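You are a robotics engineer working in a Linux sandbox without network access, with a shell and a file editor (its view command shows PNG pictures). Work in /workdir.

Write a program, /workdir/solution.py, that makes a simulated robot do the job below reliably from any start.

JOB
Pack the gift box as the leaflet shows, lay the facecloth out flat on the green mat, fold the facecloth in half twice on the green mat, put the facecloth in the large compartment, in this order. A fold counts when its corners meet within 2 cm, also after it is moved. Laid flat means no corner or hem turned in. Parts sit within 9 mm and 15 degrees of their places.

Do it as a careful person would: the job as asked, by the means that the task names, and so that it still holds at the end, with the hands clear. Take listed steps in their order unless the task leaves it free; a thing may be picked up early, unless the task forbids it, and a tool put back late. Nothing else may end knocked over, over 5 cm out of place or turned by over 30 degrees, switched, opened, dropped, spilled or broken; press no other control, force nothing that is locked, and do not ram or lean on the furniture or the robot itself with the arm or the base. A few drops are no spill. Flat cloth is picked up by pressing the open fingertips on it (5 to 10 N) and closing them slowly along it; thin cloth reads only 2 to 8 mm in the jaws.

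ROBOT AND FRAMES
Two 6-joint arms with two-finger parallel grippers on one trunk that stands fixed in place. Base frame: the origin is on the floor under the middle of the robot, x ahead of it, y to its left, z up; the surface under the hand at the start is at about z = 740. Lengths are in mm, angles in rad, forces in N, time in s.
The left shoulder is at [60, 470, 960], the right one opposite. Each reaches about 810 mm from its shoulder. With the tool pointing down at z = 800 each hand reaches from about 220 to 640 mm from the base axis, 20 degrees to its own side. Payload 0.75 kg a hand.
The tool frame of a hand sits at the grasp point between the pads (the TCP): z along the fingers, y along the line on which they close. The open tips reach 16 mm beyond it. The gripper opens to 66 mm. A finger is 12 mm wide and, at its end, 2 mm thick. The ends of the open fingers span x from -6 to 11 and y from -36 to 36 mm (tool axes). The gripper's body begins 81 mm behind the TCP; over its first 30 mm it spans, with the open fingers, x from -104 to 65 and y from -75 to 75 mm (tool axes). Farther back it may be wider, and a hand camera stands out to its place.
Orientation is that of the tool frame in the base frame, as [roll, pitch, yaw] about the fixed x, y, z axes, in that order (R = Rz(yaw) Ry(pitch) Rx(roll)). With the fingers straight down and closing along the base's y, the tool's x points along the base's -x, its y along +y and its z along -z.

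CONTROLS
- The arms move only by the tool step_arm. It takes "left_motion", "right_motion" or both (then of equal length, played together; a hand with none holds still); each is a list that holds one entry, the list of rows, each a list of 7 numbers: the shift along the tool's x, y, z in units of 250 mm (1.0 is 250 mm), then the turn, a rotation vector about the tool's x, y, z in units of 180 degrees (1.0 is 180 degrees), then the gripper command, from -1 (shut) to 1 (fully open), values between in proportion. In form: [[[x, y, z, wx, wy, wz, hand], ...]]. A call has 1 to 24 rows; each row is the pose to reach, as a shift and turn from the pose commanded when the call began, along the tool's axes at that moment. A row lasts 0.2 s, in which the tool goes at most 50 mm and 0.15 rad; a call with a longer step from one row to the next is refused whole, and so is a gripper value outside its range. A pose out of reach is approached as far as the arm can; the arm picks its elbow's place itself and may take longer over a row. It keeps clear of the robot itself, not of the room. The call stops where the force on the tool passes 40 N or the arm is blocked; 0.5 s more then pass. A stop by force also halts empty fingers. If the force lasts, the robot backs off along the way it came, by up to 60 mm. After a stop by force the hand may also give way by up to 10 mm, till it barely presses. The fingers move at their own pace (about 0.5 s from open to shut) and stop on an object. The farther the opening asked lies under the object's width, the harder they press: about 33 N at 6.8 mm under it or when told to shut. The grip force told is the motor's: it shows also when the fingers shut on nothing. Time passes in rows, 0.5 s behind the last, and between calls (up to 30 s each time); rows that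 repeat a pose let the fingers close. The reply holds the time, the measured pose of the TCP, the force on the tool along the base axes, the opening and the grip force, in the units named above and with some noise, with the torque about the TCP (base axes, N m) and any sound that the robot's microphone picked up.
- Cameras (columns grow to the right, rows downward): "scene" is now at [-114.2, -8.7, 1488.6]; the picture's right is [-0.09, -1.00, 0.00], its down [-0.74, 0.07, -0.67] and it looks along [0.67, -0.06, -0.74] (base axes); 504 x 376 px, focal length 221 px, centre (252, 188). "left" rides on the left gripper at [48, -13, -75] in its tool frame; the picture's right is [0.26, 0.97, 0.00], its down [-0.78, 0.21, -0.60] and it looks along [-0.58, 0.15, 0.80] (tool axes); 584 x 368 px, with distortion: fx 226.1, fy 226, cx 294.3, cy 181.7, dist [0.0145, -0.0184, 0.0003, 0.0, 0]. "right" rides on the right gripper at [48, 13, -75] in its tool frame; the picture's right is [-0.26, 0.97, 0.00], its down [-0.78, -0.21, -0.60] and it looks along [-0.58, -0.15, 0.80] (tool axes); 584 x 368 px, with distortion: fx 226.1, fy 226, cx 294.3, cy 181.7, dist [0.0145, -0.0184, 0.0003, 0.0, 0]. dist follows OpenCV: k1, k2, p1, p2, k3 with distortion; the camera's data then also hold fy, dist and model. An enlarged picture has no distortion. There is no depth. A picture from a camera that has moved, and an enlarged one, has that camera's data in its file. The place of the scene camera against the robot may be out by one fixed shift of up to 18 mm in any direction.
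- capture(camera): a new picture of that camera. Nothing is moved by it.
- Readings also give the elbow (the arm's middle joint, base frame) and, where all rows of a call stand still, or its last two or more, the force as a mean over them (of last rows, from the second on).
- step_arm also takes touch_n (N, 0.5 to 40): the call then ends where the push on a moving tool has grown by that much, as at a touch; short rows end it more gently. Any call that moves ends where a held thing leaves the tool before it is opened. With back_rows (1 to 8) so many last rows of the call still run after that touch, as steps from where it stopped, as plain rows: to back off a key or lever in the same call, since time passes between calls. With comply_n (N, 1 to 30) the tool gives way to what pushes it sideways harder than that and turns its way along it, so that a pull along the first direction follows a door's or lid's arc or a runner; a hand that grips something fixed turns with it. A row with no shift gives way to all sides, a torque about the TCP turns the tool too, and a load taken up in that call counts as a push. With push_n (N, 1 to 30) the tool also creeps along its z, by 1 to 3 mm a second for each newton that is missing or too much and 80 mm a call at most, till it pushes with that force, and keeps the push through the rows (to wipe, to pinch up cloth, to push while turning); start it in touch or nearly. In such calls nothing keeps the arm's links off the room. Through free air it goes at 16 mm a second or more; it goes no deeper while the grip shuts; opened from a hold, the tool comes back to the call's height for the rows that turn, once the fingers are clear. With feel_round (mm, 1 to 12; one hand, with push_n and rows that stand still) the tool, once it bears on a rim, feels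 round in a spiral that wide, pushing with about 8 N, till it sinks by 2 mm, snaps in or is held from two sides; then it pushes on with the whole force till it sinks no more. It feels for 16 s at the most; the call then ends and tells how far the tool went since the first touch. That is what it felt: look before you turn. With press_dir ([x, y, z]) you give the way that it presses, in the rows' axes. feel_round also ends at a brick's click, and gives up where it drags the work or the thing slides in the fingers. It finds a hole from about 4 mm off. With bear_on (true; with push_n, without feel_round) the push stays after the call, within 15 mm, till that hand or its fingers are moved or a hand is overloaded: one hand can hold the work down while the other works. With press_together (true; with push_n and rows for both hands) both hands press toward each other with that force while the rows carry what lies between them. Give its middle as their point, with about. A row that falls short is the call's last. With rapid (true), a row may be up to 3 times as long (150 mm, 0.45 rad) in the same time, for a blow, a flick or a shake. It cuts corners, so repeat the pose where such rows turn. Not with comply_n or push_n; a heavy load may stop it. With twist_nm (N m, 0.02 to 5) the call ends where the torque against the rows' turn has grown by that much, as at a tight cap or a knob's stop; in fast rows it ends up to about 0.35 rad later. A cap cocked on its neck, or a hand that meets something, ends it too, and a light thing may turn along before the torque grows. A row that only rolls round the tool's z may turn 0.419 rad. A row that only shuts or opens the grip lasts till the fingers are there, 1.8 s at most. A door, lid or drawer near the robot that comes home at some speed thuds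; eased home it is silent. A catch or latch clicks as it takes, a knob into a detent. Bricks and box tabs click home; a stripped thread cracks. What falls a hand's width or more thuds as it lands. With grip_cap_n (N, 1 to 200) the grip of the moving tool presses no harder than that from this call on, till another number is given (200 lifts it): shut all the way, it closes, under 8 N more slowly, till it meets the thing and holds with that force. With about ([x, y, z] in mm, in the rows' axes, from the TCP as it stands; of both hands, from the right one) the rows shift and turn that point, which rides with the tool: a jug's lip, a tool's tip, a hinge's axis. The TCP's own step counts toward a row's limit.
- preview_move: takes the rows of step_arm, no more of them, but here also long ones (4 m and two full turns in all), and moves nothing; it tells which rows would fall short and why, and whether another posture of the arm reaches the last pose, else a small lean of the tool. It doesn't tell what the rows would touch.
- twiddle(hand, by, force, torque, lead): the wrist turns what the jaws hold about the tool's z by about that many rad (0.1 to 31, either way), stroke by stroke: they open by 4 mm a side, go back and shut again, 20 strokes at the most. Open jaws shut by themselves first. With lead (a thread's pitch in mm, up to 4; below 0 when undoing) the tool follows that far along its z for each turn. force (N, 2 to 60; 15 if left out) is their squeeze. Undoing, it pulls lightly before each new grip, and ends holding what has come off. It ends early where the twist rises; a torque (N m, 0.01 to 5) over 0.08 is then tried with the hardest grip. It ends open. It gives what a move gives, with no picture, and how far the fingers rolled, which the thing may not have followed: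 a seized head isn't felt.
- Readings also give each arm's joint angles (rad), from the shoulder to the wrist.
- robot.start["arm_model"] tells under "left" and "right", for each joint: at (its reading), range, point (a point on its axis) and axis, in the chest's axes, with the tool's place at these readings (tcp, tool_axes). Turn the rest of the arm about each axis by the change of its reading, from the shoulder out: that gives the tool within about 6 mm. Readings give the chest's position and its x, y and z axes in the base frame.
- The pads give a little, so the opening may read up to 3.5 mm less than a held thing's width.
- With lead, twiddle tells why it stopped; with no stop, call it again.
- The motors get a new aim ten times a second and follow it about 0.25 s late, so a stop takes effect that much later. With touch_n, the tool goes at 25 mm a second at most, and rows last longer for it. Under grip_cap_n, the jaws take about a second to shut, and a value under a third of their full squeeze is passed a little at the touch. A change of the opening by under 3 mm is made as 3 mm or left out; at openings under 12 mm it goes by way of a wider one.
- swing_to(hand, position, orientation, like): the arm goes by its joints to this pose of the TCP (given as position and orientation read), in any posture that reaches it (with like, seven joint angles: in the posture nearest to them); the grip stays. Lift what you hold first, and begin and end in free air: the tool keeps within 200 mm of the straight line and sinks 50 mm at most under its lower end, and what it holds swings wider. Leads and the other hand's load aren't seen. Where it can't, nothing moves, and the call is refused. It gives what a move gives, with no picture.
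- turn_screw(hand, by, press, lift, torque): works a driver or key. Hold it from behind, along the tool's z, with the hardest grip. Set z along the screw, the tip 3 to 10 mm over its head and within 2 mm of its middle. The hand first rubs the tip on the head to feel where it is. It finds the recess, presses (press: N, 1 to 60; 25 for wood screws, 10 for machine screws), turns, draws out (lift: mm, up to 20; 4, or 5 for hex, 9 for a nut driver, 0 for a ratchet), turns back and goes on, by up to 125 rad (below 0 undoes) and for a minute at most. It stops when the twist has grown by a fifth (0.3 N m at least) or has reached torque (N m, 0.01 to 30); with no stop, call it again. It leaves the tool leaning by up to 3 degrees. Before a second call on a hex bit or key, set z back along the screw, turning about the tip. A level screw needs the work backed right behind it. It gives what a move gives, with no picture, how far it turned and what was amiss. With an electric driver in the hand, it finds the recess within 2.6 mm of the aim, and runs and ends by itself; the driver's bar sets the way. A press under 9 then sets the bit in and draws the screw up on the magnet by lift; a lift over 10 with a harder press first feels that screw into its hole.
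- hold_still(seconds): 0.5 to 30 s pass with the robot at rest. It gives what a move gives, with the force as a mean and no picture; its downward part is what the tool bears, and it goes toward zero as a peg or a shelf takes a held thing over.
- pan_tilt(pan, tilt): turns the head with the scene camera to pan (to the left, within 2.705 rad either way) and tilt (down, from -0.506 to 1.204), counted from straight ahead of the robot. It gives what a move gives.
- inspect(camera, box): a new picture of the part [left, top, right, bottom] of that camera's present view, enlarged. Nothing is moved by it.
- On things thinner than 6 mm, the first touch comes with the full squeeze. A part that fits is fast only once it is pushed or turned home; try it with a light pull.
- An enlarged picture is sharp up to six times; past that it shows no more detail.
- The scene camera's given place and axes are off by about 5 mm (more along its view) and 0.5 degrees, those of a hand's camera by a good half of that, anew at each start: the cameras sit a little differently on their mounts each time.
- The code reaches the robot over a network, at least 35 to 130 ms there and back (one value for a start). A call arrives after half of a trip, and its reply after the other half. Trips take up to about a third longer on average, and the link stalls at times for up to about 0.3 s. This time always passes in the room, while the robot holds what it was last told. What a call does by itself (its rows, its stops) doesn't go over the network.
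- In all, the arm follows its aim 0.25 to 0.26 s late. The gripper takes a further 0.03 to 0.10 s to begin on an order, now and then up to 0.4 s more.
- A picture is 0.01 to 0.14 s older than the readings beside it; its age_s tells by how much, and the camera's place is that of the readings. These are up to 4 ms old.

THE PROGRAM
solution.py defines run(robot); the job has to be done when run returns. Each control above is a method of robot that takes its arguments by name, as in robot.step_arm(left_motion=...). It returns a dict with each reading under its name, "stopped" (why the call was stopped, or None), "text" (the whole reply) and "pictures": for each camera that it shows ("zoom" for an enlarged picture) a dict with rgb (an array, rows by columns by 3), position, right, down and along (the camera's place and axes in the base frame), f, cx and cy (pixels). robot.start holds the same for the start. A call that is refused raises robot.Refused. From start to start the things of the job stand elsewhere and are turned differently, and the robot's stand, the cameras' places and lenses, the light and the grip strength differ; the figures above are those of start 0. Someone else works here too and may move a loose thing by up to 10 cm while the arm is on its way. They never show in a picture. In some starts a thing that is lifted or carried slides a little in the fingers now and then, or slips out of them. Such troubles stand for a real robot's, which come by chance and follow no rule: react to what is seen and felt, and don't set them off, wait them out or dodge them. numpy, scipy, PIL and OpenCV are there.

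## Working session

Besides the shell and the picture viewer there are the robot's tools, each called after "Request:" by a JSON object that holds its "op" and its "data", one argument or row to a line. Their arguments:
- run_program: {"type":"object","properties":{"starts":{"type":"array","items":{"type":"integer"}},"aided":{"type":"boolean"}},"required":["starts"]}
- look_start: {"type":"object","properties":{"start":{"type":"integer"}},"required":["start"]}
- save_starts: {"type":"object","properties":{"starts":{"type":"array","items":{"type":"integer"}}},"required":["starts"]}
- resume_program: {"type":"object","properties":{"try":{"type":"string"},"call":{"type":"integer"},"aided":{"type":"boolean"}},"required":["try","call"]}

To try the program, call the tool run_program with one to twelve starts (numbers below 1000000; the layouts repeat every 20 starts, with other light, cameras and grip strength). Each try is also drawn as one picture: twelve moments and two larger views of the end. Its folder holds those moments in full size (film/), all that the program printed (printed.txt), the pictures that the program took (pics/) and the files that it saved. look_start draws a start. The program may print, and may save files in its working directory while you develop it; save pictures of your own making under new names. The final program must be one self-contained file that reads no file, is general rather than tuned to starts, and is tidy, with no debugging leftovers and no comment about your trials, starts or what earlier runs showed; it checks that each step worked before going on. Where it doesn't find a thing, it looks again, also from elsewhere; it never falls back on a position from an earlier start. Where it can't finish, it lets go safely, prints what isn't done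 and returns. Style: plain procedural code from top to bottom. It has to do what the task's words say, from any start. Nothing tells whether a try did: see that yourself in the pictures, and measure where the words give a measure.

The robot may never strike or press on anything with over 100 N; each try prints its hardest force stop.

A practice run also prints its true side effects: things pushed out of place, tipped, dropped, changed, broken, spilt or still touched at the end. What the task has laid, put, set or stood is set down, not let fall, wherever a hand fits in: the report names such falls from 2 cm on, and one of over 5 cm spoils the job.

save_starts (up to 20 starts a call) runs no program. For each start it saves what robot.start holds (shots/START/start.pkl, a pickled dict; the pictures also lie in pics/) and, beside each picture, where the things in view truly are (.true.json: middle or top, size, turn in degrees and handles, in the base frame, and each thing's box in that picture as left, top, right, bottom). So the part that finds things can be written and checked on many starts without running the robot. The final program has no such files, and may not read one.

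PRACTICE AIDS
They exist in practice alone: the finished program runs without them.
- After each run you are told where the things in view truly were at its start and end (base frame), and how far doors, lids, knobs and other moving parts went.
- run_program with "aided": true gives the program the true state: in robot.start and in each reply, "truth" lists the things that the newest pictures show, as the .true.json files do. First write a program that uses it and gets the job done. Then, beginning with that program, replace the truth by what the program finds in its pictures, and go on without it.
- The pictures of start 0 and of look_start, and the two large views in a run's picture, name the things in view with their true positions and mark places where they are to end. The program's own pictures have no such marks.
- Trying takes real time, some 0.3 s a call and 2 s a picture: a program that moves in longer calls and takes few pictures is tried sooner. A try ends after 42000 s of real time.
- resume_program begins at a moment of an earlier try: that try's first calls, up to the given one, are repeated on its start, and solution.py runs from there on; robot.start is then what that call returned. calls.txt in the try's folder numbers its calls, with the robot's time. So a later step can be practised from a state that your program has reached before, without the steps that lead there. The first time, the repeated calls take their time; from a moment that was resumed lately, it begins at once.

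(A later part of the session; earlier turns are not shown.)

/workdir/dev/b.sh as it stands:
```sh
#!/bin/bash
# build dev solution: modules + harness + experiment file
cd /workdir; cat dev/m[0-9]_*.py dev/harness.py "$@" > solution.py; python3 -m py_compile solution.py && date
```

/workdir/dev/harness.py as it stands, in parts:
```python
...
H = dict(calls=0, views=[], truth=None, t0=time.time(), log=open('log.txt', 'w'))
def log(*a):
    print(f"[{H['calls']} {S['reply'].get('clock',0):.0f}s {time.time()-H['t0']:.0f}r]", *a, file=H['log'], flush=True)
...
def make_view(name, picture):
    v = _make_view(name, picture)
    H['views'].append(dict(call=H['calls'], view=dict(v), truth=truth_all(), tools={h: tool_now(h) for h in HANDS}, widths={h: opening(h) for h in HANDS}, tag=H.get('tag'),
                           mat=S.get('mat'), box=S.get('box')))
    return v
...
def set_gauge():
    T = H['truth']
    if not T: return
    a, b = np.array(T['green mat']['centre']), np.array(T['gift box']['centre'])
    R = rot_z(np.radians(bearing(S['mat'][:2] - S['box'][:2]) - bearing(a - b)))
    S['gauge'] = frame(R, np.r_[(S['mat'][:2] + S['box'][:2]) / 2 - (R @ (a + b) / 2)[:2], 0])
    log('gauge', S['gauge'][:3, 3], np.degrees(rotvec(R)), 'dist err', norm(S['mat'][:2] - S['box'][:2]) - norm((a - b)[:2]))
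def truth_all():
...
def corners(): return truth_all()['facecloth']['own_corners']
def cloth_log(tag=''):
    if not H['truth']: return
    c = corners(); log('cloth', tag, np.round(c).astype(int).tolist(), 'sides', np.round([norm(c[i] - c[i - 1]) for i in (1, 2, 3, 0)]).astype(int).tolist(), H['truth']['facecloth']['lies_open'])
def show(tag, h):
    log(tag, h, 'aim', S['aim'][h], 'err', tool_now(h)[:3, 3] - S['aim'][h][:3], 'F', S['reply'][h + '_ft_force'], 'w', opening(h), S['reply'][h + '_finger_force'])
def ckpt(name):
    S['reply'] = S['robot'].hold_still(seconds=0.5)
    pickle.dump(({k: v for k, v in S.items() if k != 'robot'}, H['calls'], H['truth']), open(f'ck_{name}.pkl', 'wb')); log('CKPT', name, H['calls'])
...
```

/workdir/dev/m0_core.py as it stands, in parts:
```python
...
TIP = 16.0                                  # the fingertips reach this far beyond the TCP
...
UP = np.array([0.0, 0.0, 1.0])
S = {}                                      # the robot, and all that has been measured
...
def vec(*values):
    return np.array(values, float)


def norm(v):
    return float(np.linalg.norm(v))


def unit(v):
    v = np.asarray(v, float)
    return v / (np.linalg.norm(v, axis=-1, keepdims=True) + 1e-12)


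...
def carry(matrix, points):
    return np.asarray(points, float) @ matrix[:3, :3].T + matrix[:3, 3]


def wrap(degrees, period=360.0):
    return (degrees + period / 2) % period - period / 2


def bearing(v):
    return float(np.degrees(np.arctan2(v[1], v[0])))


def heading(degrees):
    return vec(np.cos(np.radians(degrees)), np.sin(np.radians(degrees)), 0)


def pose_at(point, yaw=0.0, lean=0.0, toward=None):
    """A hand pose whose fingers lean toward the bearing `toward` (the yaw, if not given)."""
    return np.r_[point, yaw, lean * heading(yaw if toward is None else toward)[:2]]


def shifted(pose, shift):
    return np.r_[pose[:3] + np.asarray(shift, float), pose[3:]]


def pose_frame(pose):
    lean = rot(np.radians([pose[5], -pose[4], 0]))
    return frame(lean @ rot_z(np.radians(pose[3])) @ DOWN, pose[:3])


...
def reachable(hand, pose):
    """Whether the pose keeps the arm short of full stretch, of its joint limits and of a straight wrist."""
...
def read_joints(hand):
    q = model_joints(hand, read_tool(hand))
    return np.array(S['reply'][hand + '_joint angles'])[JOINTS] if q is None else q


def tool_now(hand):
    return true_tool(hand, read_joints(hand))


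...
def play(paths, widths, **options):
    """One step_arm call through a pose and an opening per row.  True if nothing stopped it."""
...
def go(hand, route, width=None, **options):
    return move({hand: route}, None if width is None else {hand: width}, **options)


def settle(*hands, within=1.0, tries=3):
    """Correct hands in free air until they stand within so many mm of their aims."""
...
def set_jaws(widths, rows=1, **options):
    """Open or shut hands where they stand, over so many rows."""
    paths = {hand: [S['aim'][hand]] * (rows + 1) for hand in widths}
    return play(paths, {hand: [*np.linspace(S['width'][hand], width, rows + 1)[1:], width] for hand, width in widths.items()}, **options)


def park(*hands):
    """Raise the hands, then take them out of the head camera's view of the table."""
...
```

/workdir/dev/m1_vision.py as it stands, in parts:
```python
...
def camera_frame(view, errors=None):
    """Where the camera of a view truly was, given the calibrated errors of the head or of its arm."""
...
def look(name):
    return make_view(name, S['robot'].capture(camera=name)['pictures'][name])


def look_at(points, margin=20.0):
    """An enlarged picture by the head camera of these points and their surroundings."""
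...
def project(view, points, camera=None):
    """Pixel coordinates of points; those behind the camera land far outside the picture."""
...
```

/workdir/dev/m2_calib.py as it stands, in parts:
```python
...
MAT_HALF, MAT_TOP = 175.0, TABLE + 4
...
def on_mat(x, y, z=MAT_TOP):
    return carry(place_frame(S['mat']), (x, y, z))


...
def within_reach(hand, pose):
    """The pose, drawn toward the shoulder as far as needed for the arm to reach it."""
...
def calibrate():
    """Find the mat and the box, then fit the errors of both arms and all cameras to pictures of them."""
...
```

```bash
cd /workdir; cat dev/m2_calib.py dev/harness.py dev/x_common.py dev/x1.py dev/off.py dev/mont.py
```

```text
# ---------------------------------------------------------------- mat, box and calibration

MAT_HALF, MAT_TOP = 175.0, TABLE + 4
BOX_LONG, BOX_WIDE, BOX_TOP, BOX_FLOOR, WALL = 167.5, 103.5, TABLE + 40, TABLE + 3, 3.0
DIVIDER_TOP, DIVIDER_X = TABLE + 36, (30.5, 99.5)
ARM_DOUBT = np.r_[np.radians([1.2, 0.6, 0.6, 3, 3, 3]), 5, 5, 3, np.radians([0.3, 0.3]), 2, 2, 2, np.radians([0.3] * 3)]
SCENE_DOUBT = np.r_[10, 10, 10, np.radians([0.5] * 3)]


def rectangle(half_x, half_y, z):
    """The sides of a level rectangle, anticlockwise."""
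    corners = [(half_x, -half_y, z), (half_x, half_y, z), (-half_x, half_y, z), (-half_x, -half_y, z)]
    return list(zip(corners, corners[1:] + corners[:1]))


def place_frame(place):
    """The frame of a thing that lies flat at [x, y, yaw]; its z stays that of the room."""
    return flat_frame(place[0], place[1], 0, place[2])


def find_mat(view):
    """Rough place of the mat: a green square with no green round it."""
    inside, outside = (along_segments(rectangle(MAT_HALF + d, MAT_HALF + d, MAT_TOP), 25)[0] for d in (-8, 8))
    green = np.clip((greenness(view, 1.0) - 0.25) * 5, -1, 1)
    weights = np.r_[np.ones(len(inside)), -np.ones(len(outside))] / (2 * len(inside))
    return best_place(*search_places([(view, green, np.r_[inside, outside], weights)], (450, 130), 260, np.arange(-24, 25, 1.5)))


def find_box(view, near=(450, -170), reach=260):
    """Rough place of the box: red walls round a floor that is not red."""
    walls = np.concatenate([along_segments(rectangle(BOX_LONG - 2, BOX_WIDE - 2, z), 20)[0] for z in (TABLE + 12, TABLE + 32)])
    floor = level_grid((-100, 20), (-50, 51), BOX_FLOOR, 25).reshape(-1, 3)
    red = np.clip((-greenness(view, 1.0) - 0.35) * 3, 0, 1)
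    weights = np.r_[np.full(len(walls), 1 / len(walls)), np.full(len(floor), -1 / len(floor))]
    return best_place(*search_places([(view, red, np.r_[walls, floor], weights)], near, reach, np.arange(-30, 31, 1.5)))


def landmark_edges(name, eye):
    """Edges of the mat or box as (kind, points, directions) in its frame, as seen from `eye` in that frame.

    A step edge has the green of the mat, or the red of the box, on its left as seen from the eye.
    """
    if name == 'mat':
        lines = [pair for g in range(-150, 151, 50)
                 for pair in (((g, -150, MAT_TOP), (g, 150, MAT_TOP)), ((-150, g, MAT_TOP), (150, g, MAT_TOP)))]
        return [('grid', *along_segments(lines, 10)), ('green', *along_segments(rectangle(MAT_HALF, MAT_HALF, MAT_TOP), 10))]
    outer, inner = (BOX_LONG, BOX_WIDE), (BOX_LONG - WALL, BOX_WIDE - WALL)
    steps = []
    for k, (a, b) in enumerate(rectangle(*outer, BOX_TOP)):
        from_outside = np.cross(np.subtract(b, a), eye - a)[2] < 0
        steps.append(rectangle(*inner, BOX_TOP)[k][::-1] if from_outside else (a, b))
    side = BOX_WIDE - WALL - 3
    dividers = [((x, -side, DIVIDER_TOP), (x, side, DIVIDER_TOP)) for x in DIVIDER_X]
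    dividers += [((DIVIDER_X[0] + 4, y, DIVIDER_TOP), (DIVIDER_X[1] - 4, y, DIVIDER_TOP)) for y in (-50.75, 0, 50.75)]
    dividers += [((DIVIDER_X[1] + 4, y, DIVIDER_TOP), (BOX_LONG - 8, y, DIVIDER_TOP)) for y in (-33.8, 33.8)]
    return [('red', *along_segments(steps, 8)), ('divider', *along_segments(dividers, 8))]


def match_landmark(view, name, place, search):
    """Look `search` pixels to either side of the landmark's edges: (points, pixels, normals) of those found."""
    matrix = place_frame(place)
    if 'colour' not in view:
        view['colour'], view['clear'] = np.dstack([blur(view['rgb'][..., 1], 0.7), greenness(view)]), clear_of_fingers(view)
    offsets = np.arange(-search - 4, search + 4.1, 0.5)
    inner, found = offsets[8:-8], []
    for kind, points, directions in landmark_edges(name, carry(np.linalg.inv(matrix), view['frame'][:3, 3])):
        pixels, normals, profile = cross_sections(view, view['colour'], carry(matrix, points), directions @ matrix[:3, :3].T, offsets)
        level, tint = np.log(profile[..., 0] + 8), profile[..., 1]
        left, right = tint[:, 1:-15], tint[:, 15:-1]
        if kind in ('grid', 'divider'):
            response = level[:, 8:-8] - np.maximum(level[:, 1:-15], level[:, 15:-1])
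            if kind == 'grid':
                response *= np.minimum(left, right) > 0.2
            shape = profile[:, 8:-8, 0] * (response > 0.03)
        else:
            sense = 1 if kind == 'green' else -1
            response = sense * (left - right) * (sense * left > 0.3) * (sense * right < 0.45) / 5
            shape = abs(profile[:, 10:-6, 0] - profile[:, 6:-10, 0]) * (response > 0.05)
        offset, height = peaks(shape * np.maximum(response, 0) ** 0.25, inner)
        pixels = pixels + normals * offset[:, None]
        good = (height > 0) & in_picture(view, pixels, 6) & (sample(view['clear'], pixels) > 0.9)
        if kind in ('grid', 'divider') and search > 9:
            good[:] = False
        found.append((points[good], pixels[good], normals[good]))
    return [np.concatenate(parts) for parts in zip(*found)]


def edge_gaps(view, camera, place, match):
    points, pixels, normals = match
    return np.sum((project(view, carry(place_frame(place), points), camera) - pixels) * normals, axis=1)


def robust_fit(gaps, start, doubt, scale, centre=None, rounds=4):
    """Gauss-Newton fit with Cauchy weights on the gaps and a normal prior on the parameters."""
    x = np.array(start, float)
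    centre = x.copy() if centre is None else centre
    for _ in range(rounds):
        base = gaps(x)
        slopes = np.stack([(gaps(x + 1e-3 * doubt[k] * np.eye(len(x))[k]) - base) / 1e-3 for k in range(len(x))], axis=1)
        weights = 1 / (scale ** 2 + base ** 2)
        x = x - doubt * np.linalg.solve(slopes.T * weights @ slopes + np.eye(len(x)), slopes.T @ (weights * base) + (x - centre) / doubt)
    return x


def align_view(view, names, spread):
    """Match a view with the landmarks from a rough camera pose; keeps the matches in the view."""
    told = view['frame']
    pivot = (told @ np.linalg.inv(S['camera'][view['name']]))[:3, 3] if view['name'] != 'scene' else told[:3, 3]

    def moved(x):
        return frame(rot(x[3:]), pivot - rot(x[3:]) @ pivot + x[:3]) @ told

    x = np.zeros(6)
    for search in [s for s in (45, 32, 22, 14, 9, 6, 4, 3) if s <= spread]:
        view['matches'] = {name: match_landmark(view, name, S[name], search) for name in names}
        x = robust_fit(lambda x: np.concatenate([edge_gaps(view, moved(x), S[name], m) for name, m in view['matches'].items()]),
                       x, np.r_[[4.0] * 3, [0.03] * 3], search / 3, np.zeros(6), 3)
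        view['frame'] = moved(x)
    gaps = np.concatenate([edge_gaps(view, view['frame'], S[name], m) for name, m in view['matches'].items()])
    return int(np.sum(abs(gaps) < 1)), len(gaps)


def adjust(views):
    """Fit both arms, the head camera, the mat and the box to the matches of all views at once."""
    def unpack(x):
        return dict(left=x[:17], right=x[17:34], scene=x[34:40], mat=x[40:43], box=x[43:46])

    def gaps(x):
        values, result = unpack(x), []
        for view in views:
            camera = camera_frame(view, values[view['name']])
            result += [edge_gaps(view, camera, values[name], match) for name, match in view['matches'].items()]
        return np.concatenate(result)

    start = np.r_[S['errors']['left'], S['errors']['right'], S['scene_error'], S['mat'], S['box']]
    doubt = np.r_[ARM_DOUBT, ARM_DOUBT, SCENE_DOUBT, [100.0] * 6]
    for scale in (6.0, 1.0):
        start = robust_fit(gaps, start, doubt, scale, np.r_[np.zeros(40), start[40:]], 3)
    values = unpack(start)
    S.update(errors={hand: values[hand] for hand in HANDS}, scene_error=values['scene'], mat=values['mat'], box=values['box'])
    for view in views:
        view['frame'] = camera_frame(view)
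    return float(np.median(abs(gaps(start))))


def on_mat(x, y, z=MAT_TOP):
    return carry(place_frame(S['mat']), (x, y, z))


def in_box(x, y, z=BOX_FLOOR):
    return carry(place_frame(S['box']), (x, y, z))


def look_at_mat():
    return look_at([on_mat(x, y) for x in (-MAT_HALF, MAT_HALF) for y in (-MAT_HALF, MAT_HALF)], 35)


def look_at_box():
    return look_at([in_box(x, y, z) for x in (-BOX_LONG, BOX_LONG) for y in (-BOX_WIDE, BOX_WIDE) for z in (TABLE, BOX_TOP)], 35)


def within_reach(hand, pose):
    """The pose, drawn toward the shoulder as far as needed for the arm to reach it."""
    pose = np.array(pose, float)
    for _ in range(40):
        if reachable(hand, pose):
            break
        pose[:2] += 10 * unit(S['shoulder'][hand][:2] - pose[:2])
    return pose


def calibrate():
    """Find the mat and the box, then fit the errors of both arms and all cameras to pictures of them."""
    for hand in HANDS:
        pin_command(hand)
    park(*HANDS)
    for pan, tilt in ((-0.1, 0.8), (0.15, 0.9), (-0.3, 0.9)):
        S['reply'] = S['robot'].pan_tilt(pan=pan, tilt=tilt)
        S['head'] = look('scene')
        S['mat'], score = find_mat(S['head'])
        if score > 0.4:
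            break
    else:
        raise RuntimeError('the green mat was not found')
    S['box'] = vec(S['mat'][0], S['mat'][1] - 310, 0)
    views = [look_at_mat()]
    align_view(views[0], ['mat'], 22)
    adjust(views)
    S['box'], score = find_box(look_at([(200, -450, TABLE), (700, 100, TABLE), (200, 100, TABLE), (700, -450, TABLE)]))
    if score < 0.25:
        raise RuntimeError('the gift box was not found')
    views.append(look_at_box())
    align_view(views[1], ['box'], 14)
    adjust(views)
    stations = {
        'left': [pose_at(on_mat(-120, 0, TABLE + 240), 0), pose_at(on_mat(-170, -90, TABLE + 140), 25),
                 pose_at(on_mat(-190, 90, TABLE + 110), -10, 20, 70), pose_at(on_mat(-60, 140, TABLE + 130), -90),
                 pose_at(on_mat(70, 130, TABLE + 140), -150), pose_at(on_mat(30, -40, TABLE + 170), -45, 25),
                 pose_at(on_mat(-150, 30, TABLE + 380), -20, 10)],
        'right': [pose_at(on_mat(-150, -190, TABLE + 230), 55, 10), pose_at(on_mat(-160, -110, TABLE + 140), 25, 25, 60),
                  pose_at(on_mat(-90, -170, TABLE + 130), 115, 20, 60), pose_at(in_box(10, 0, TABLE + 160), 10, 10),
                  pose_at(in_box(-40, 50, TABLE + 190), -70), pose_at(in_box(-190, -30, TABLE + 190), 15),
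                  pose_at(in_box(-30, -190, TABLE + 230), 90)]}
    for hand in HANDS:
        taken = 0
        for station in stations[hand]:
            station = within_reach(hand, station)
            go(hand, [shifted(S['aim'][hand], max(0, station[2] - S['aim'][hand][2]) * UP), station] if taken else station)
            view = look(hand)
            names = ['mat'] if hand == 'left' or taken == 0 else ['mat', 'box']
            close, found = align_view(view, names, (45, 22, 14, 9)[min(taken, 3)])
            if close > max(50, 0.6 * found):
                views.append(view)
                adjust(views)
                taken += 1
                S['aim'][hand] = frame_pose(hand, tool_now(hand))
        if taken < 4:
            raise RuntimeError(f'the {hand} hand could not be calibrated')
        park(hand)
    for view in views:
        align_view(view, list(view['matches']), 4)
    return adjust(views)


# ======== dev harness
import pickle, time, os, traceback
np.set_printoptions(precision=1, suppress=True, linewidth=220)
H = dict(calls=0, views=[], truth=None, t0=time.time(), log=open('log.txt', 'w'))
def log(*a):
    print(f"[{H['calls']} {S['reply'].get('clock',0):.0f}s {time.time()-H['t0']:.0f}r]", *a, file=H['log'], flush=True)
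class Rec:
    def __init__(s, r): s.r = r; s.start = r.start; s.Refused = r.Refused; s.see(r.start)
    def see(s, x):
        if x.get('truth'):
            H['truth'] = H['truth'] or {}
            for t in x['truth']: H['truth'][t['name'] + ('' if 'centre' in t else '_top')] = t
    def __getattr__(s, n):
        def f(**k):
            H['calls'] += 1
            x = getattr(s.r, n)(**k); s.see(x)
            if x.get('stopped'): log('STOP', n, x['stopped'])
            for line in x.get('text', '').split('\n'):
                if 'sound' in line or 'short' in line: log('TEXT', line[:200])
            return x
        return f
_make_view = make_view
def make_view(name, picture):
    v = _make_view(name, picture)
    H['views'].append(dict(call=H['calls'], view=dict(v), truth=truth_all(), tools={h: tool_now(h) for h in HANDS}, widths={h: opening(h) for h in HANDS}, tag=H.get('tag'),
                           mat=S.get('mat'), box=S.get('box')))
    return v
def gauge():
    if 'gauge' in S: return S['gauge']
    return np.eye(4)
def set_gauge():
    T = H['truth']
    if not T: return
    a, b = np.array(T['green mat']['centre']), np.array(T['gift box']['centre'])
    R = rot_z(np.radians(bearing(S['mat'][:2] - S['box'][:2]) - bearing(a - b)))
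    S['gauge'] = frame(R, np.r_[(S['mat'][:2] + S['box'][:2]) / 2 - (R @ (a + b) / 2)[:2], 0])
    log('gauge', S['gauge'][:3, 3], np.degrees(rotvec(R)), 'dist err', norm(S['mat'][:2] - S['box'][:2]) - norm((a - b)[:2]))
def truth_all():
    out = {}
    for n, t in (H['truth'] or {}).items():
        t = dict(t)
        for k in ('centre', 'own_corners', 'corners'):
            if k in t: t[k] = carry(gauge(), t[k])
        if 'yaw' in t: t['yaw'] += np.degrees(rotvec(gauge())[2])
        out[n] = t
    return out
def corners(): return truth_all()['facecloth']['own_corners']
def cloth_log(tag=''):
    if not H['truth']: return
    c = corners(); log('cloth', tag, np.round(c).astype(int).tolist(), 'sides', np.round([norm(c[i] - c[i - 1]) for i in (1, 2, 3, 0)]).astype(int).tolist(), H['truth']['facecloth']['lies_open'])
def show(tag, h):
    log(tag, h, 'aim', S['aim'][h], 'err', tool_now(h)[:3, 3] - S['aim'][h][:3], 'F', S['reply'][h + '_ft_force'], 'w', opening(h), S['reply'][h + '_finger_force'])
def ckpt(name):
    S['reply'] = S['robot'].hold_still(seconds=0.5)
    pickle.dump(({k: v for k, v in S.items() if k != 'robot'}, H['calls'], H['truth']), open(f'ck_{name}.pkl', 'wb')); log('CKPT', name, H['calls'])
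def begin(robot):
    """fresh start, or the checkpoint whose readings equal robot.start"""
    robot = Rec(robot)
    if robot.start.get('clock', 0) == 0:
        start_robot(robot); return None
    import glob
    for f in sorted(glob.glob('/workdir/runs/*/ck_*.pkl'), reverse=True):
        s, calls, truth = pickle.load(open(f, 'rb'))
        r = s['reply']
        if abs(r['clock'] - robot.start['clock']) < 0.3 and all(norm(np.subtract(r[h + '_position'], robot.start[h + '_position'])) < 0.5 for h in HANDS):
            S.update(s); S['robot'] = robot; S['reply'] = robot.start; H['calls'] = calls; H['truth'] = {**(truth or {}), **(H['truth'] or {})} or None; log('resumed', f); return f
    raise Exception('no checkpoint')
def run(robot):
    try:
        experiment(begin(robot))
    except Exception:
        log(traceback.format_exc()); print(traceback.format_exc()[-600:])
    pickle.dump(dict(views=H['views'], S={k: v for k, v in S.items() if k != 'robot'}), open('data.pkl', 'wb'))
    log('end')

def hold_pose(hand, point, yaw, lean=0, toward=None):
    """pose with the fingertips at point; leans radially as far as needed"""
    base = lean * heading(yaw if toward is None else toward)
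    out = unit((point - S['shoulder'][hand]) * (1, 1, 0))
    for extra in range(0, 80, 3):
        pose = np.r_[point, yaw, (base + extra * out)[:2]]
        pose = shifted(pose, -TIP * pose_frame(pose)[:3, 2])
        if reachable(hand, pose): return pose
    raise RuntimeError(f'no reach {hand} {point}')
def pinch_pose(hand, point, closing):
    out = bearing(point - S['shoulder'][hand])
    yaw = out + wrap(closing + 90 - out, 180)
    for lean in range(0, 46, 3):
        pose = pose_at(vec(point[0], point[1], MAT_TOP + 6 * np.sin(np.radians(lean))), yaw, lean)
        pose = shifted(pose, -TIP * pose_frame(pose)[:3, 2])
        if reachable(hand, pose) and reachable(hand, shifted(pose, 70 * UP)): return pose
    return None
def press_shut(hand, force=6, rows=6):
    d = (pose_frame(S['aim'][hand])[:3, :3].T @ -UP).tolist()
    w = S['width'][hand]
    play({hand: [S['aim'][hand]] * (rows + 4)}, {hand: [w, w, w, *np.linspace(w, 0, rows + 1)[1:], 0]}, push_n=force, press_dir=d)
def pinch(hand, pose, width=44, approach=60, force=6, low=7):
    go(hand, [shifted(pose, (approach + 40) * UP), shifted(pose, approach * UP)], width); settle(hand, within=3, tries=1)
    go(hand, shifted(pose, low * UP), step=15); show('low', hand)
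    press_shut(hand, force); show('shut', hand)
def snapmat(tag):
    H['tag'] = tag; v = look_at([on_mat(x, y) for x in (-MAT_HALF, MAT_HALF) for y in (-MAT_HALF, MAT_HALF)], 70); cloth_log(tag); return v
def calib_or_resume(resumed):
    if not resumed:
        log('calib', calibrate()); set_gauge(); ckpt('cal')
def tips(hand): return carry(tool_now(hand), (0, 0, TIP))
def experiment(resumed):
    calib_or_resume(resumed)
    snapmat('start')
    c=corners(); ctr=truth_all()['facecloth']['centre']
    k=np.argmax([norm((x-ctr)[:2]) for x in c]); d=unit((ctr-c[k])*(1,1,0))
    pinch('left',pinch_pose('left',c[k]+18*d,bearing(d)+90),36); cloth_log()
    yaw=-60
    go('left',[shifted(S['aim']['left'],(0,0,120)),hold_pose('left',on_mat(-90,-130,MAT_TOP+410),yaw)],step=30); show('hang','left')
    go('left',[hold_pose('left',on_mat(-85,-110,MAT_TOP+370),yaw),hold_pose('left',on_mat(-70,0,MAT_TOP+270),yaw),hold_pose('left',on_mat(-40,200,MAT_TOP+130),yaw)],step=25)
    snapmat('strip')
    c=corners(); C=c[(k+2)%4]; d=unit((tips('left')-C)*(1,1,0))
    pinch('right',pinch_pose('right',C+20*d,bearing(d)+90),44); cloth_log()
    ckpt('diag')
    def pair(x,h,half,y0=50,lean=30): return {'left':hold_pose('left',on_mat(x,y0+half,MAT_TOP+h),-90,lean),'right':hold_pose('right',on_mat(x,y0-half,MAT_TOP+h),85,lean)}
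    go('right',shifted(S['aim']['right'],(0,0,60)))
    move(pair(-20,260,150)); move(pair(10,230,175)); show('st','left'); show('st','right')
    H['tag']='tent'; look_at([tips('left'),tips('right'),on_mat(0,0)],60); cloth_log('tent')
    ps=[pair(0,180,175),pair(-70,90,175),pair(-150,25,175,lean=20)]
    move({h:[p[h] for p in ps] for h in HANDS},step=20)
    set_jaws({'left':30,'right':30}); move({h:shifted(S['aim'][h],(-30,0,80)) for h in HANDS}); park(*HANDS)
    snapmat('tri'); ckpt('tri')
# offline helpers
import sys,pickle,glob,types
sys.path.insert(0,'/workdir/dev')
def load_src(*mods):
    g={}
    for f in sorted(glob.glob('/workdir/dev/m[0-9]_*.py')):
        if not mods or f.split('/')[-1][1] in mods: exec(compile(open(f).read(),f,'exec'),g)
    g['np'].set_printoptions(precision=1,suppress=True,linewidth=200)
    return g
import sys,glob,os
from PIL import Image, ImageDraw
# usage: mont.py out cols width files...
out,cols,w=sys.argv[1],int(sys.argv[2]),int(sys.argv[3]); fs=sys.argv[4:]
ims=[Image.open(f).convert('RGB') for f in fs]
ims=[i.resize((w,int(i.height*w/i.width)),Image.LANCZOS) for i in ims]
h=max(i.height for i in ims)
W=Image.new('RGB',(w*cols,h*((len(ims)+cols-1)//cols)))
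for k,(i,f) in enumerate(zip(ims,fs)):
    ImageDraw.Draw(i).text((3,3),'/'.join(f.split('/')[-3:]).replace('pics/','').replace('.png',''),fill=(255,0,255))
    W.paste(i,((k%cols)*w,(k//cols)*h))
W.save(out)
```

```bash
cd /workdir; cat runs/007_start5/log.txt | cut -c1-260; ls runs/007_start5 runs/007_start5/pics | head -60; cat shots/0/pics/*scene.true.json | head -c 2500
```

```text
[38 68s 57r] calib 0.1842179435089582
[38 68s 57r] gauge [-1.4  0.3  0. ] [0.  0.  0.1] dist err -0.08422936850621454
[39 70s 58r] CKPT cal 39
[40 70s 58r] cloth start [[410, 220, 760], [450, 154, 746], [483, 193, 764], [284, 96, 751]] sides [78, 54, 222, 177] 0.22
[42 75s 63r] low left aim [301.1 102.6 767.   21.8   0.    0. ] err [ 0.6 -1.1 -1.6] F [0.2, -1.3, 2.3] w 36.3 0.0
[43 88s 105r] shut left aim [301.5 104.  761.8  22.    0.1   0.1] err [0. 0. 0.] F [-1.8, 4.7, 9.2] w 3.4 5.4
[43 88s 105r] cloth  [[410, 220, 759], [450, 154, 746], [484, 193, 763], [288, 99, 753]] sides [78, 54, 218, 172] 0.21
[44 92s 117r] hang left aim [ 342.2  105.1 1169.8  -60.     5.5   -7.1] err [-7.   2.5  5.6] F [-5.0, 7.2, -5.9] w 3.1 4.5
[47 97s 128r] cloth strip [[338, 222, 764], [365, 89, 770], [339, 303, 748], [400, 442, 884]] sides [136, 217, 204, 258] 0.39
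[50 106s 151r] low right aim [367.1 103.3 768.1  83.3   2.4  20.9] err [-0.7 -0.3 -2. ] F [-2.1, -3.0, 2.4] w 43.7 2.0
[51 114s 182r] shut right aim [366.  110.  761.1  83.3   2.7  21.9] err [0. 0. 0.] F [-3.4, -3.4, 8.3] w 6.5 3.9
[51 114s 182r] cloth  [[338, 221, 764], [367, 89, 749], [339, 303, 748], [398, 442, 881]] sides [136, 216, 201, 257] 0.36
[52 116s 185r] CKPT diag 52
[56 121s 200r] st left aim [458.5 461.7 987.9 -90.    0.  -30. ] err [0.7 1.3 0.2] F [-7.2, -2.2, -1.9] w 2.8 3.9
[56 121s 200r] st right aim [441.5  93.8 986.1  85.    9.3  39.9] err [ 0.5 -1.5 -3.9] F [1.9, 2.3, 2.3] w 3.7 31.9
[57 121s 201r] cloth tent [[459, 233, 853], [446, 77, 963], [455, 292, 794], [462, 473, 974]] sides [191, 274, 255, 269] 0.24
[63 134s 222r] cloth tri [[403, 234, 753], [265, 87, 759], [412, 288, 747], [288, 477, 754]] sides [202, 249, 226, 269] 0.46
[64 135s 222r] CKPT tri 64
[64 135s 223r] end
runs/007_start5:
calls.txt
ck_cal.pkl
ck_diag.pkl
ck_tri.pkl
data.pkl
film
film.png
log.txt
pics
printed.txt
solution.py

runs/007_start5/pics:
000_left.json
000_left.png
000_right.json
000_right.png
000_scene.json
000_scene.png
006_scene.json
006_scene.png
007_zoom.json
007_zoom.png
008_zoom.json
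008_zoom.png
009_zoom.json
009_zoom.png
011_left.json
011_left.png
014_left.json
014_left.png
016_left.json
016_left.png
019_left.json
019_left.png
021_left.json
021_left.png
024_left.json
024_left.png
026_left.json
026_left.png
030_right.json
030_right.png
033_right.json
033_right.png
036_right.json
036_right.png
039_right.json
039_right.png
041_right.json
041_right.png
044_right.json
044_right.png
046_right.json
046_right.png
050_zoom.json
050_zoom.png
060_zoom.json
060_zoom.png
{"time_s": 0.0, "things": [{"name": "gift box", "centre": [451.0, -225.0, 760.0], "size": [207.0, 335.0, 40.0], "yaw": -90.0, "tilt": 0, "foot_top_z": [740.0, 780.0], "box": [262, 165, 330, 237]}, {"name": "squid can", "centre": [551.0, -403.0, 790.0], "size": [53.0, 53.0, 88.0], "yaw": -120.0, "tilt": 0, "foot_top_z": [746.0, 834.0], "box": [318, 161, 336, 183]}, {"name": "meat loaf can", "centre": [382.0, -421.0, 790.0], "size": [53.0, 53.0, 88.0], "yaw": -83.0, "tilt": 0, "foot_top_z": [746.0, 834.0], "box": [335, 190, 356, 214]}, {"name": "bean can", "centre": [462.0, -380.0, 790.0], "size": [53.0, 53.0, 88.0], "yaw": 61.0, "tilt": 0, "foot_top_z": [746.0, 834.0], "box": [319, 176, 338, 199]}, {"name": "soap pack", "centre": [494.0, -493.0, 790.0], "size": [38.0, 56.0, 88.0], "yaw": -87.0, "tilt": 0, "foot_top_z": [746.0, 834.0], "box": [341, 168, 362, 192]}, {"name": "candle pack", "centre": [337.0, -525.0, 801.0], "size": [38.0, 56.0, 110.0], "yaw": -93.0, "tilt": 0, "foot_top_z": [746.0, 856.0], "box": [364, 193, 392, 222]}, {"name": "coffee pack", "centre": [580.0, -493.0, 791.0], "size": [38.0, 56.0, 90.0], "yaw": -88.0, "tilt": 0, "foot_top_z": [746.0, 836.0], "box": [335, 155, 354, 178]}, {"name": "biscuit pack", "centre": [429.0, -528.0, 796.0], "size": [38.0, 56.0, 100.0], "yaw": 3.0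, "tilt": 0, "foot_top_z": [746.0, 846.0], "box": [355, 178, 380, 202]}, {"name": "facecloth", "centre": [440.0, 68.0, 768.0], "corners": [[485.0, 137.0, 767.0], [372.0, 108.0, 771.0], [342.0, -16.0, 747.0], [536.0, 38.0, 765.0]], "top_z": 820.0, "own_corners": [[410.0, 137.0, 756.0], [469.0, 82.0, 746.0], [485.0, 137.0, 767.0], [342.0, -16.0, 747.0]], "lies_open": 0.21, "box": [204, 186, 244, 227]}, {"name": "green mat", "top": [446.0, 97.0, 744.0], "size": [350.0, 350.0], "yaw": -89.0}, {"name": "large compartment", "top": [384.0, -225.0, 743.0], "size": [197.0, 190.0], "yaw": -90.0}, {"name": "green mat", "centre": [446.0, 97.0, 742.0], "size": [350.0, 350.0, 4.0], "yaw": -89.0, "tilt": 0, "foot_top_z": [740.0, 744.0], "box": [165, 174, 263, 251]}, {"name": "gift goods board", "centre": [451.0, -445.0, 743.0], "size": [170.0, 330.0, 6.0], "yaw": -90.0, "tilt": 0, "foot_top_z": [740.0, 746.0], "box": [311, 170, 378, 231]}]}
```

View /workdir/v/a.png

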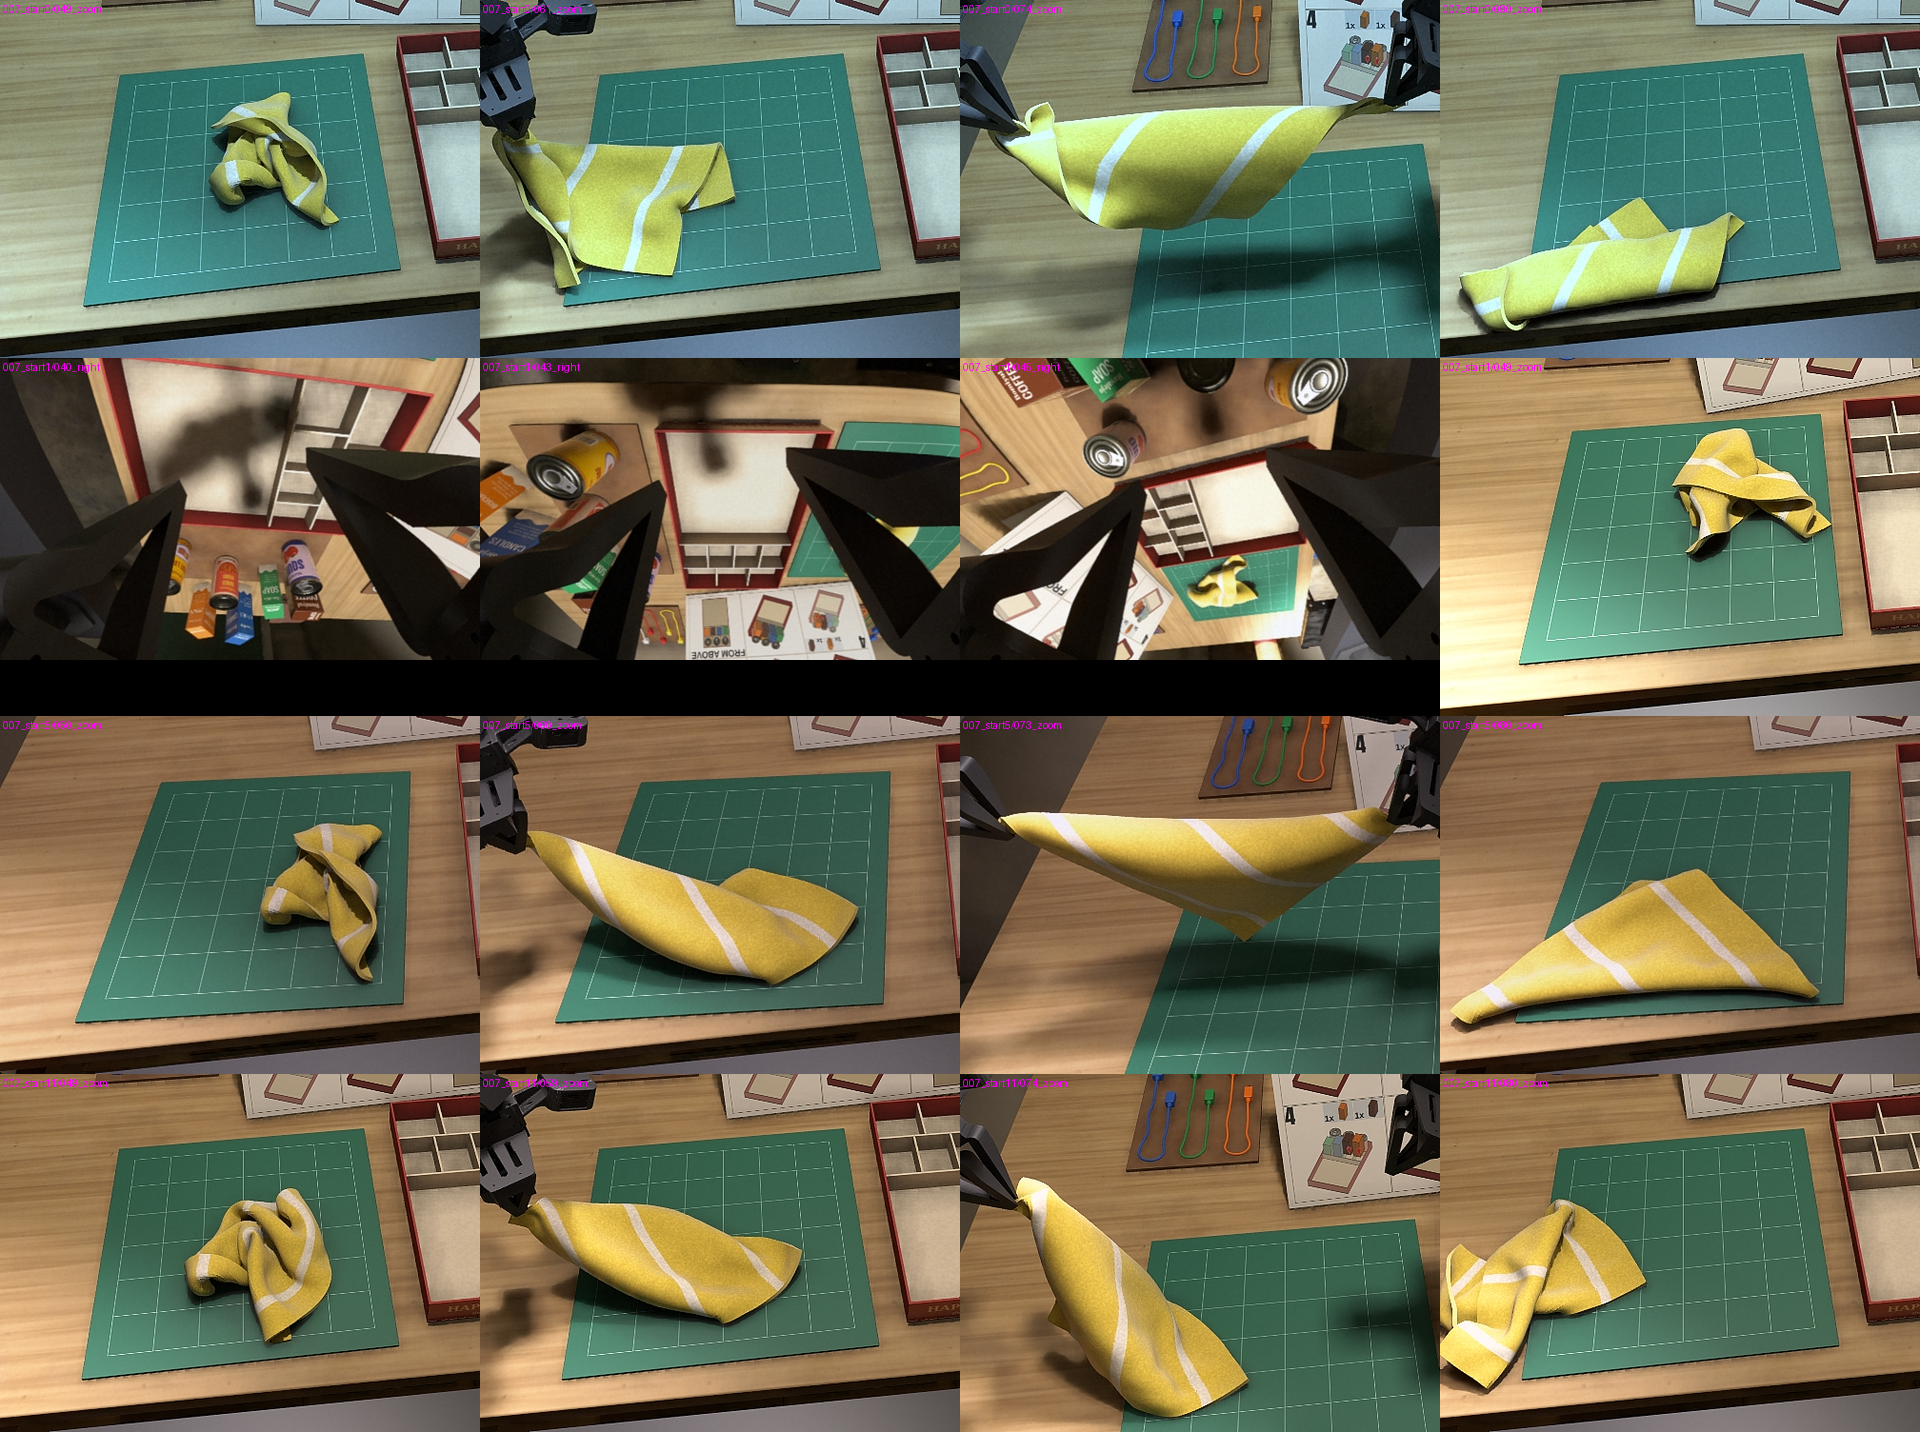

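```bash
cd /workdir; cat > dev/x_common.py <<'EOF'

def hold_pose(hand, point, yaw, lean=0, toward=None):
    """pose with the fingertips at point; leans radially as far as needed"""
    base = lean * heading(yaw if toward is None else toward)
    out = unit((point - S['shoulder'][hand]) * (1, 1, 0))
    for extra in range(0, 80, 3):
        pose = np.r_[point, yaw, (base + extra * out)[:2]]
        pose = shifted(pose, -TIP * pose_frame(pose)[:3, 2])
        if reachable(hand, pose): return pose
    raise RuntimeError(f'no reach {hand} {point} {yaw}')
def pinch_pose(hand, point, closing, z=MAT_TOP, max_lean=40):
    out = bearing(point - S['shoulder'][hand])
    want = wrap(closing + 90 - out, 180)
    best = None
    for dy in (0, 10, 20, 30, 45, 60, 90):
        yaw = out + np.sign(want) * max(0, abs(want) - dy)
        for lean in range(0, max_lean + 1, 3):
            pose = pose_at(vec(point[0], point[1], z + 6 * np.sin(np.radians(lean))), yaw, lean)
            pose = shifted(pose, -TIP * pose_frame(pose)[:3, 2])
            if reachable(hand, pose) and reachable(hand, shifted(pose, 100 * UP)):
                if best is None or dy + lean < best[0]: best = (dy + lean, pose)
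                break
    if best is None: raise RuntimeError(f'no pinch {hand} {point}')
    return best[1]
def press_shut(hands, force=6, rows=6):
    hands = [hands] if isinstance(hands, str) else hands
    for hand in hands:
        d = (pose_frame(S['aim'][hand])[:3, :3].T @ -UP).tolist()
        w = S['width'][hand]
        play({hand: [S['aim'][hand]] * (rows + 4)}, {hand: [w, w, w, *np.linspace(w, 0, rows + 1)[1:], 0]}, push_n=force, press_dir=d)
def pinch(hand, pose, width=44, approach=60, force=6, low=7):
    go(hand, [shifted(pose, (approach + 40) * UP), shifted(pose, approach * UP)], width); settle(hand, within=3, tries=1)
    go(hand, shifted(pose, low * UP), step=15); show('low', hand)
    press_shut(hand, force); show('shut', hand)
def snapmat(tag):
    H['tag'] = tag; v = look_at([on_mat(x, y) for x in (-MAT_HALF, MAT_HALF) for y in (-MAT_HALF, MAT_HALF)], 70); cloth_log(tag); return v
def calib_or_resume(resumed):
    if not resumed:
        log('calib', calibrate()); set_gauge(); ckpt('cal')
def tips(hand): return carry(tool_now(hand), (0, 0, TIP))
def hand_zoom(hand, points, margin=10):
    whole = look(hand) if 'whole' + hand not in S else S['whole' + hand]
    S['whole' + hand] = whole
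    whole = dict(whole, joints=read_joints(hand)); whole['frame'] = camera_frame(whole)
    px = project(whole, points); size = vec(*whole['rgb'].shape[1::-1])
    box = [*np.clip(px.min(0) - margin, 0, size - 30), *np.clip(px.max(0) + margin, 30, size)]
    return make_view(hand, S['robot'].inspect(camera=hand, box=[int(round(e)) for e in box])['pictures']['zoom'])
def stereo(tag):
    H['tag'] = tag + '_st'
    pts = [on_mat(x, y) for x in (-MAT_HALF, MAT_HALF) for y in (-MAT_HALF, MAT_HALF)]
    c = on_mat(0, 0); out = unit((c - S['shoulder']['left']) * (1, 1, 0)); side = np.cross(UP, out)
    for k in (-1, 0, 1):
        p = c - 230 * out + 70 * k * side + 370 * UP
        go('left', within_reach('left', pose_at(p, bearing(out) - 5, -12)), 66); hand_zoom('left', pts)
def yaw_near(hand, yaw, point):
    out = bearing(point - S['shoulder'][hand]); return out + np.clip(wrap(yaw - out), -150, 150)
EOF
cat > dev/x2.py <<'EOF'
def experiment(resumed):
    calib_or_resume(resumed)
    snapmat('start'); stereo('start')
    for n, facing in enumerate((0, 90, 0, -90)):
        c=corners(); ctr=truth_all()['facecloth']['centre']
        k=np.argmax([norm((x-ctr)[:2]) for x in c]) if n==0 else np.argmin([norm((x-on_mat(-170,-170))[:2]) for x in c])
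        d=unit((ctr-c[k])*(1,1,0))
        pose=pinch_pose('left',c[k]+16*d,bearing(d)+90)
        pinch('left',pose,40); cloth_log()
        rel=bearing(d)-pose[3]
        a,b=on_mat(-135,-135),on_mat(130,130); u=unit(b-a)
        yaw=yaw_near('left',bearing(u)+facing-rel,on_mat(0,0))
        log('facing',facing,'rel',rel,'yaw',yaw)
        go('left',[shifted(S['aim']['left'],(0,0,100)),hold_pose('left',on_mat(-60,-60,MAT_TOP+300),(yaw+pose[3])/2),hold_pose('left',a+410*UP,yaw)],step=35,turn=7); show('hang','left')
        H['tag']=f'hang{n}'; look_at([tips('left'),a],130)
        go('left',[hold_pose('left',a+s*u+h*UP,yaw) for s,h in ((30,365),(150,240),(280,100),(365,20))],step=30)
        set_jaws({'left':40}); go('left',shifted(S['aim']['left'],(0,0,90))); park('left')
        snapmat(f'lay{n}')
        if n<2: stereo(f'lay{n}')
    ckpt('end')
EOF
dev/b.sh dev/x_common.py dev/x2.py
```

```text
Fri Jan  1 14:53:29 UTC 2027
```

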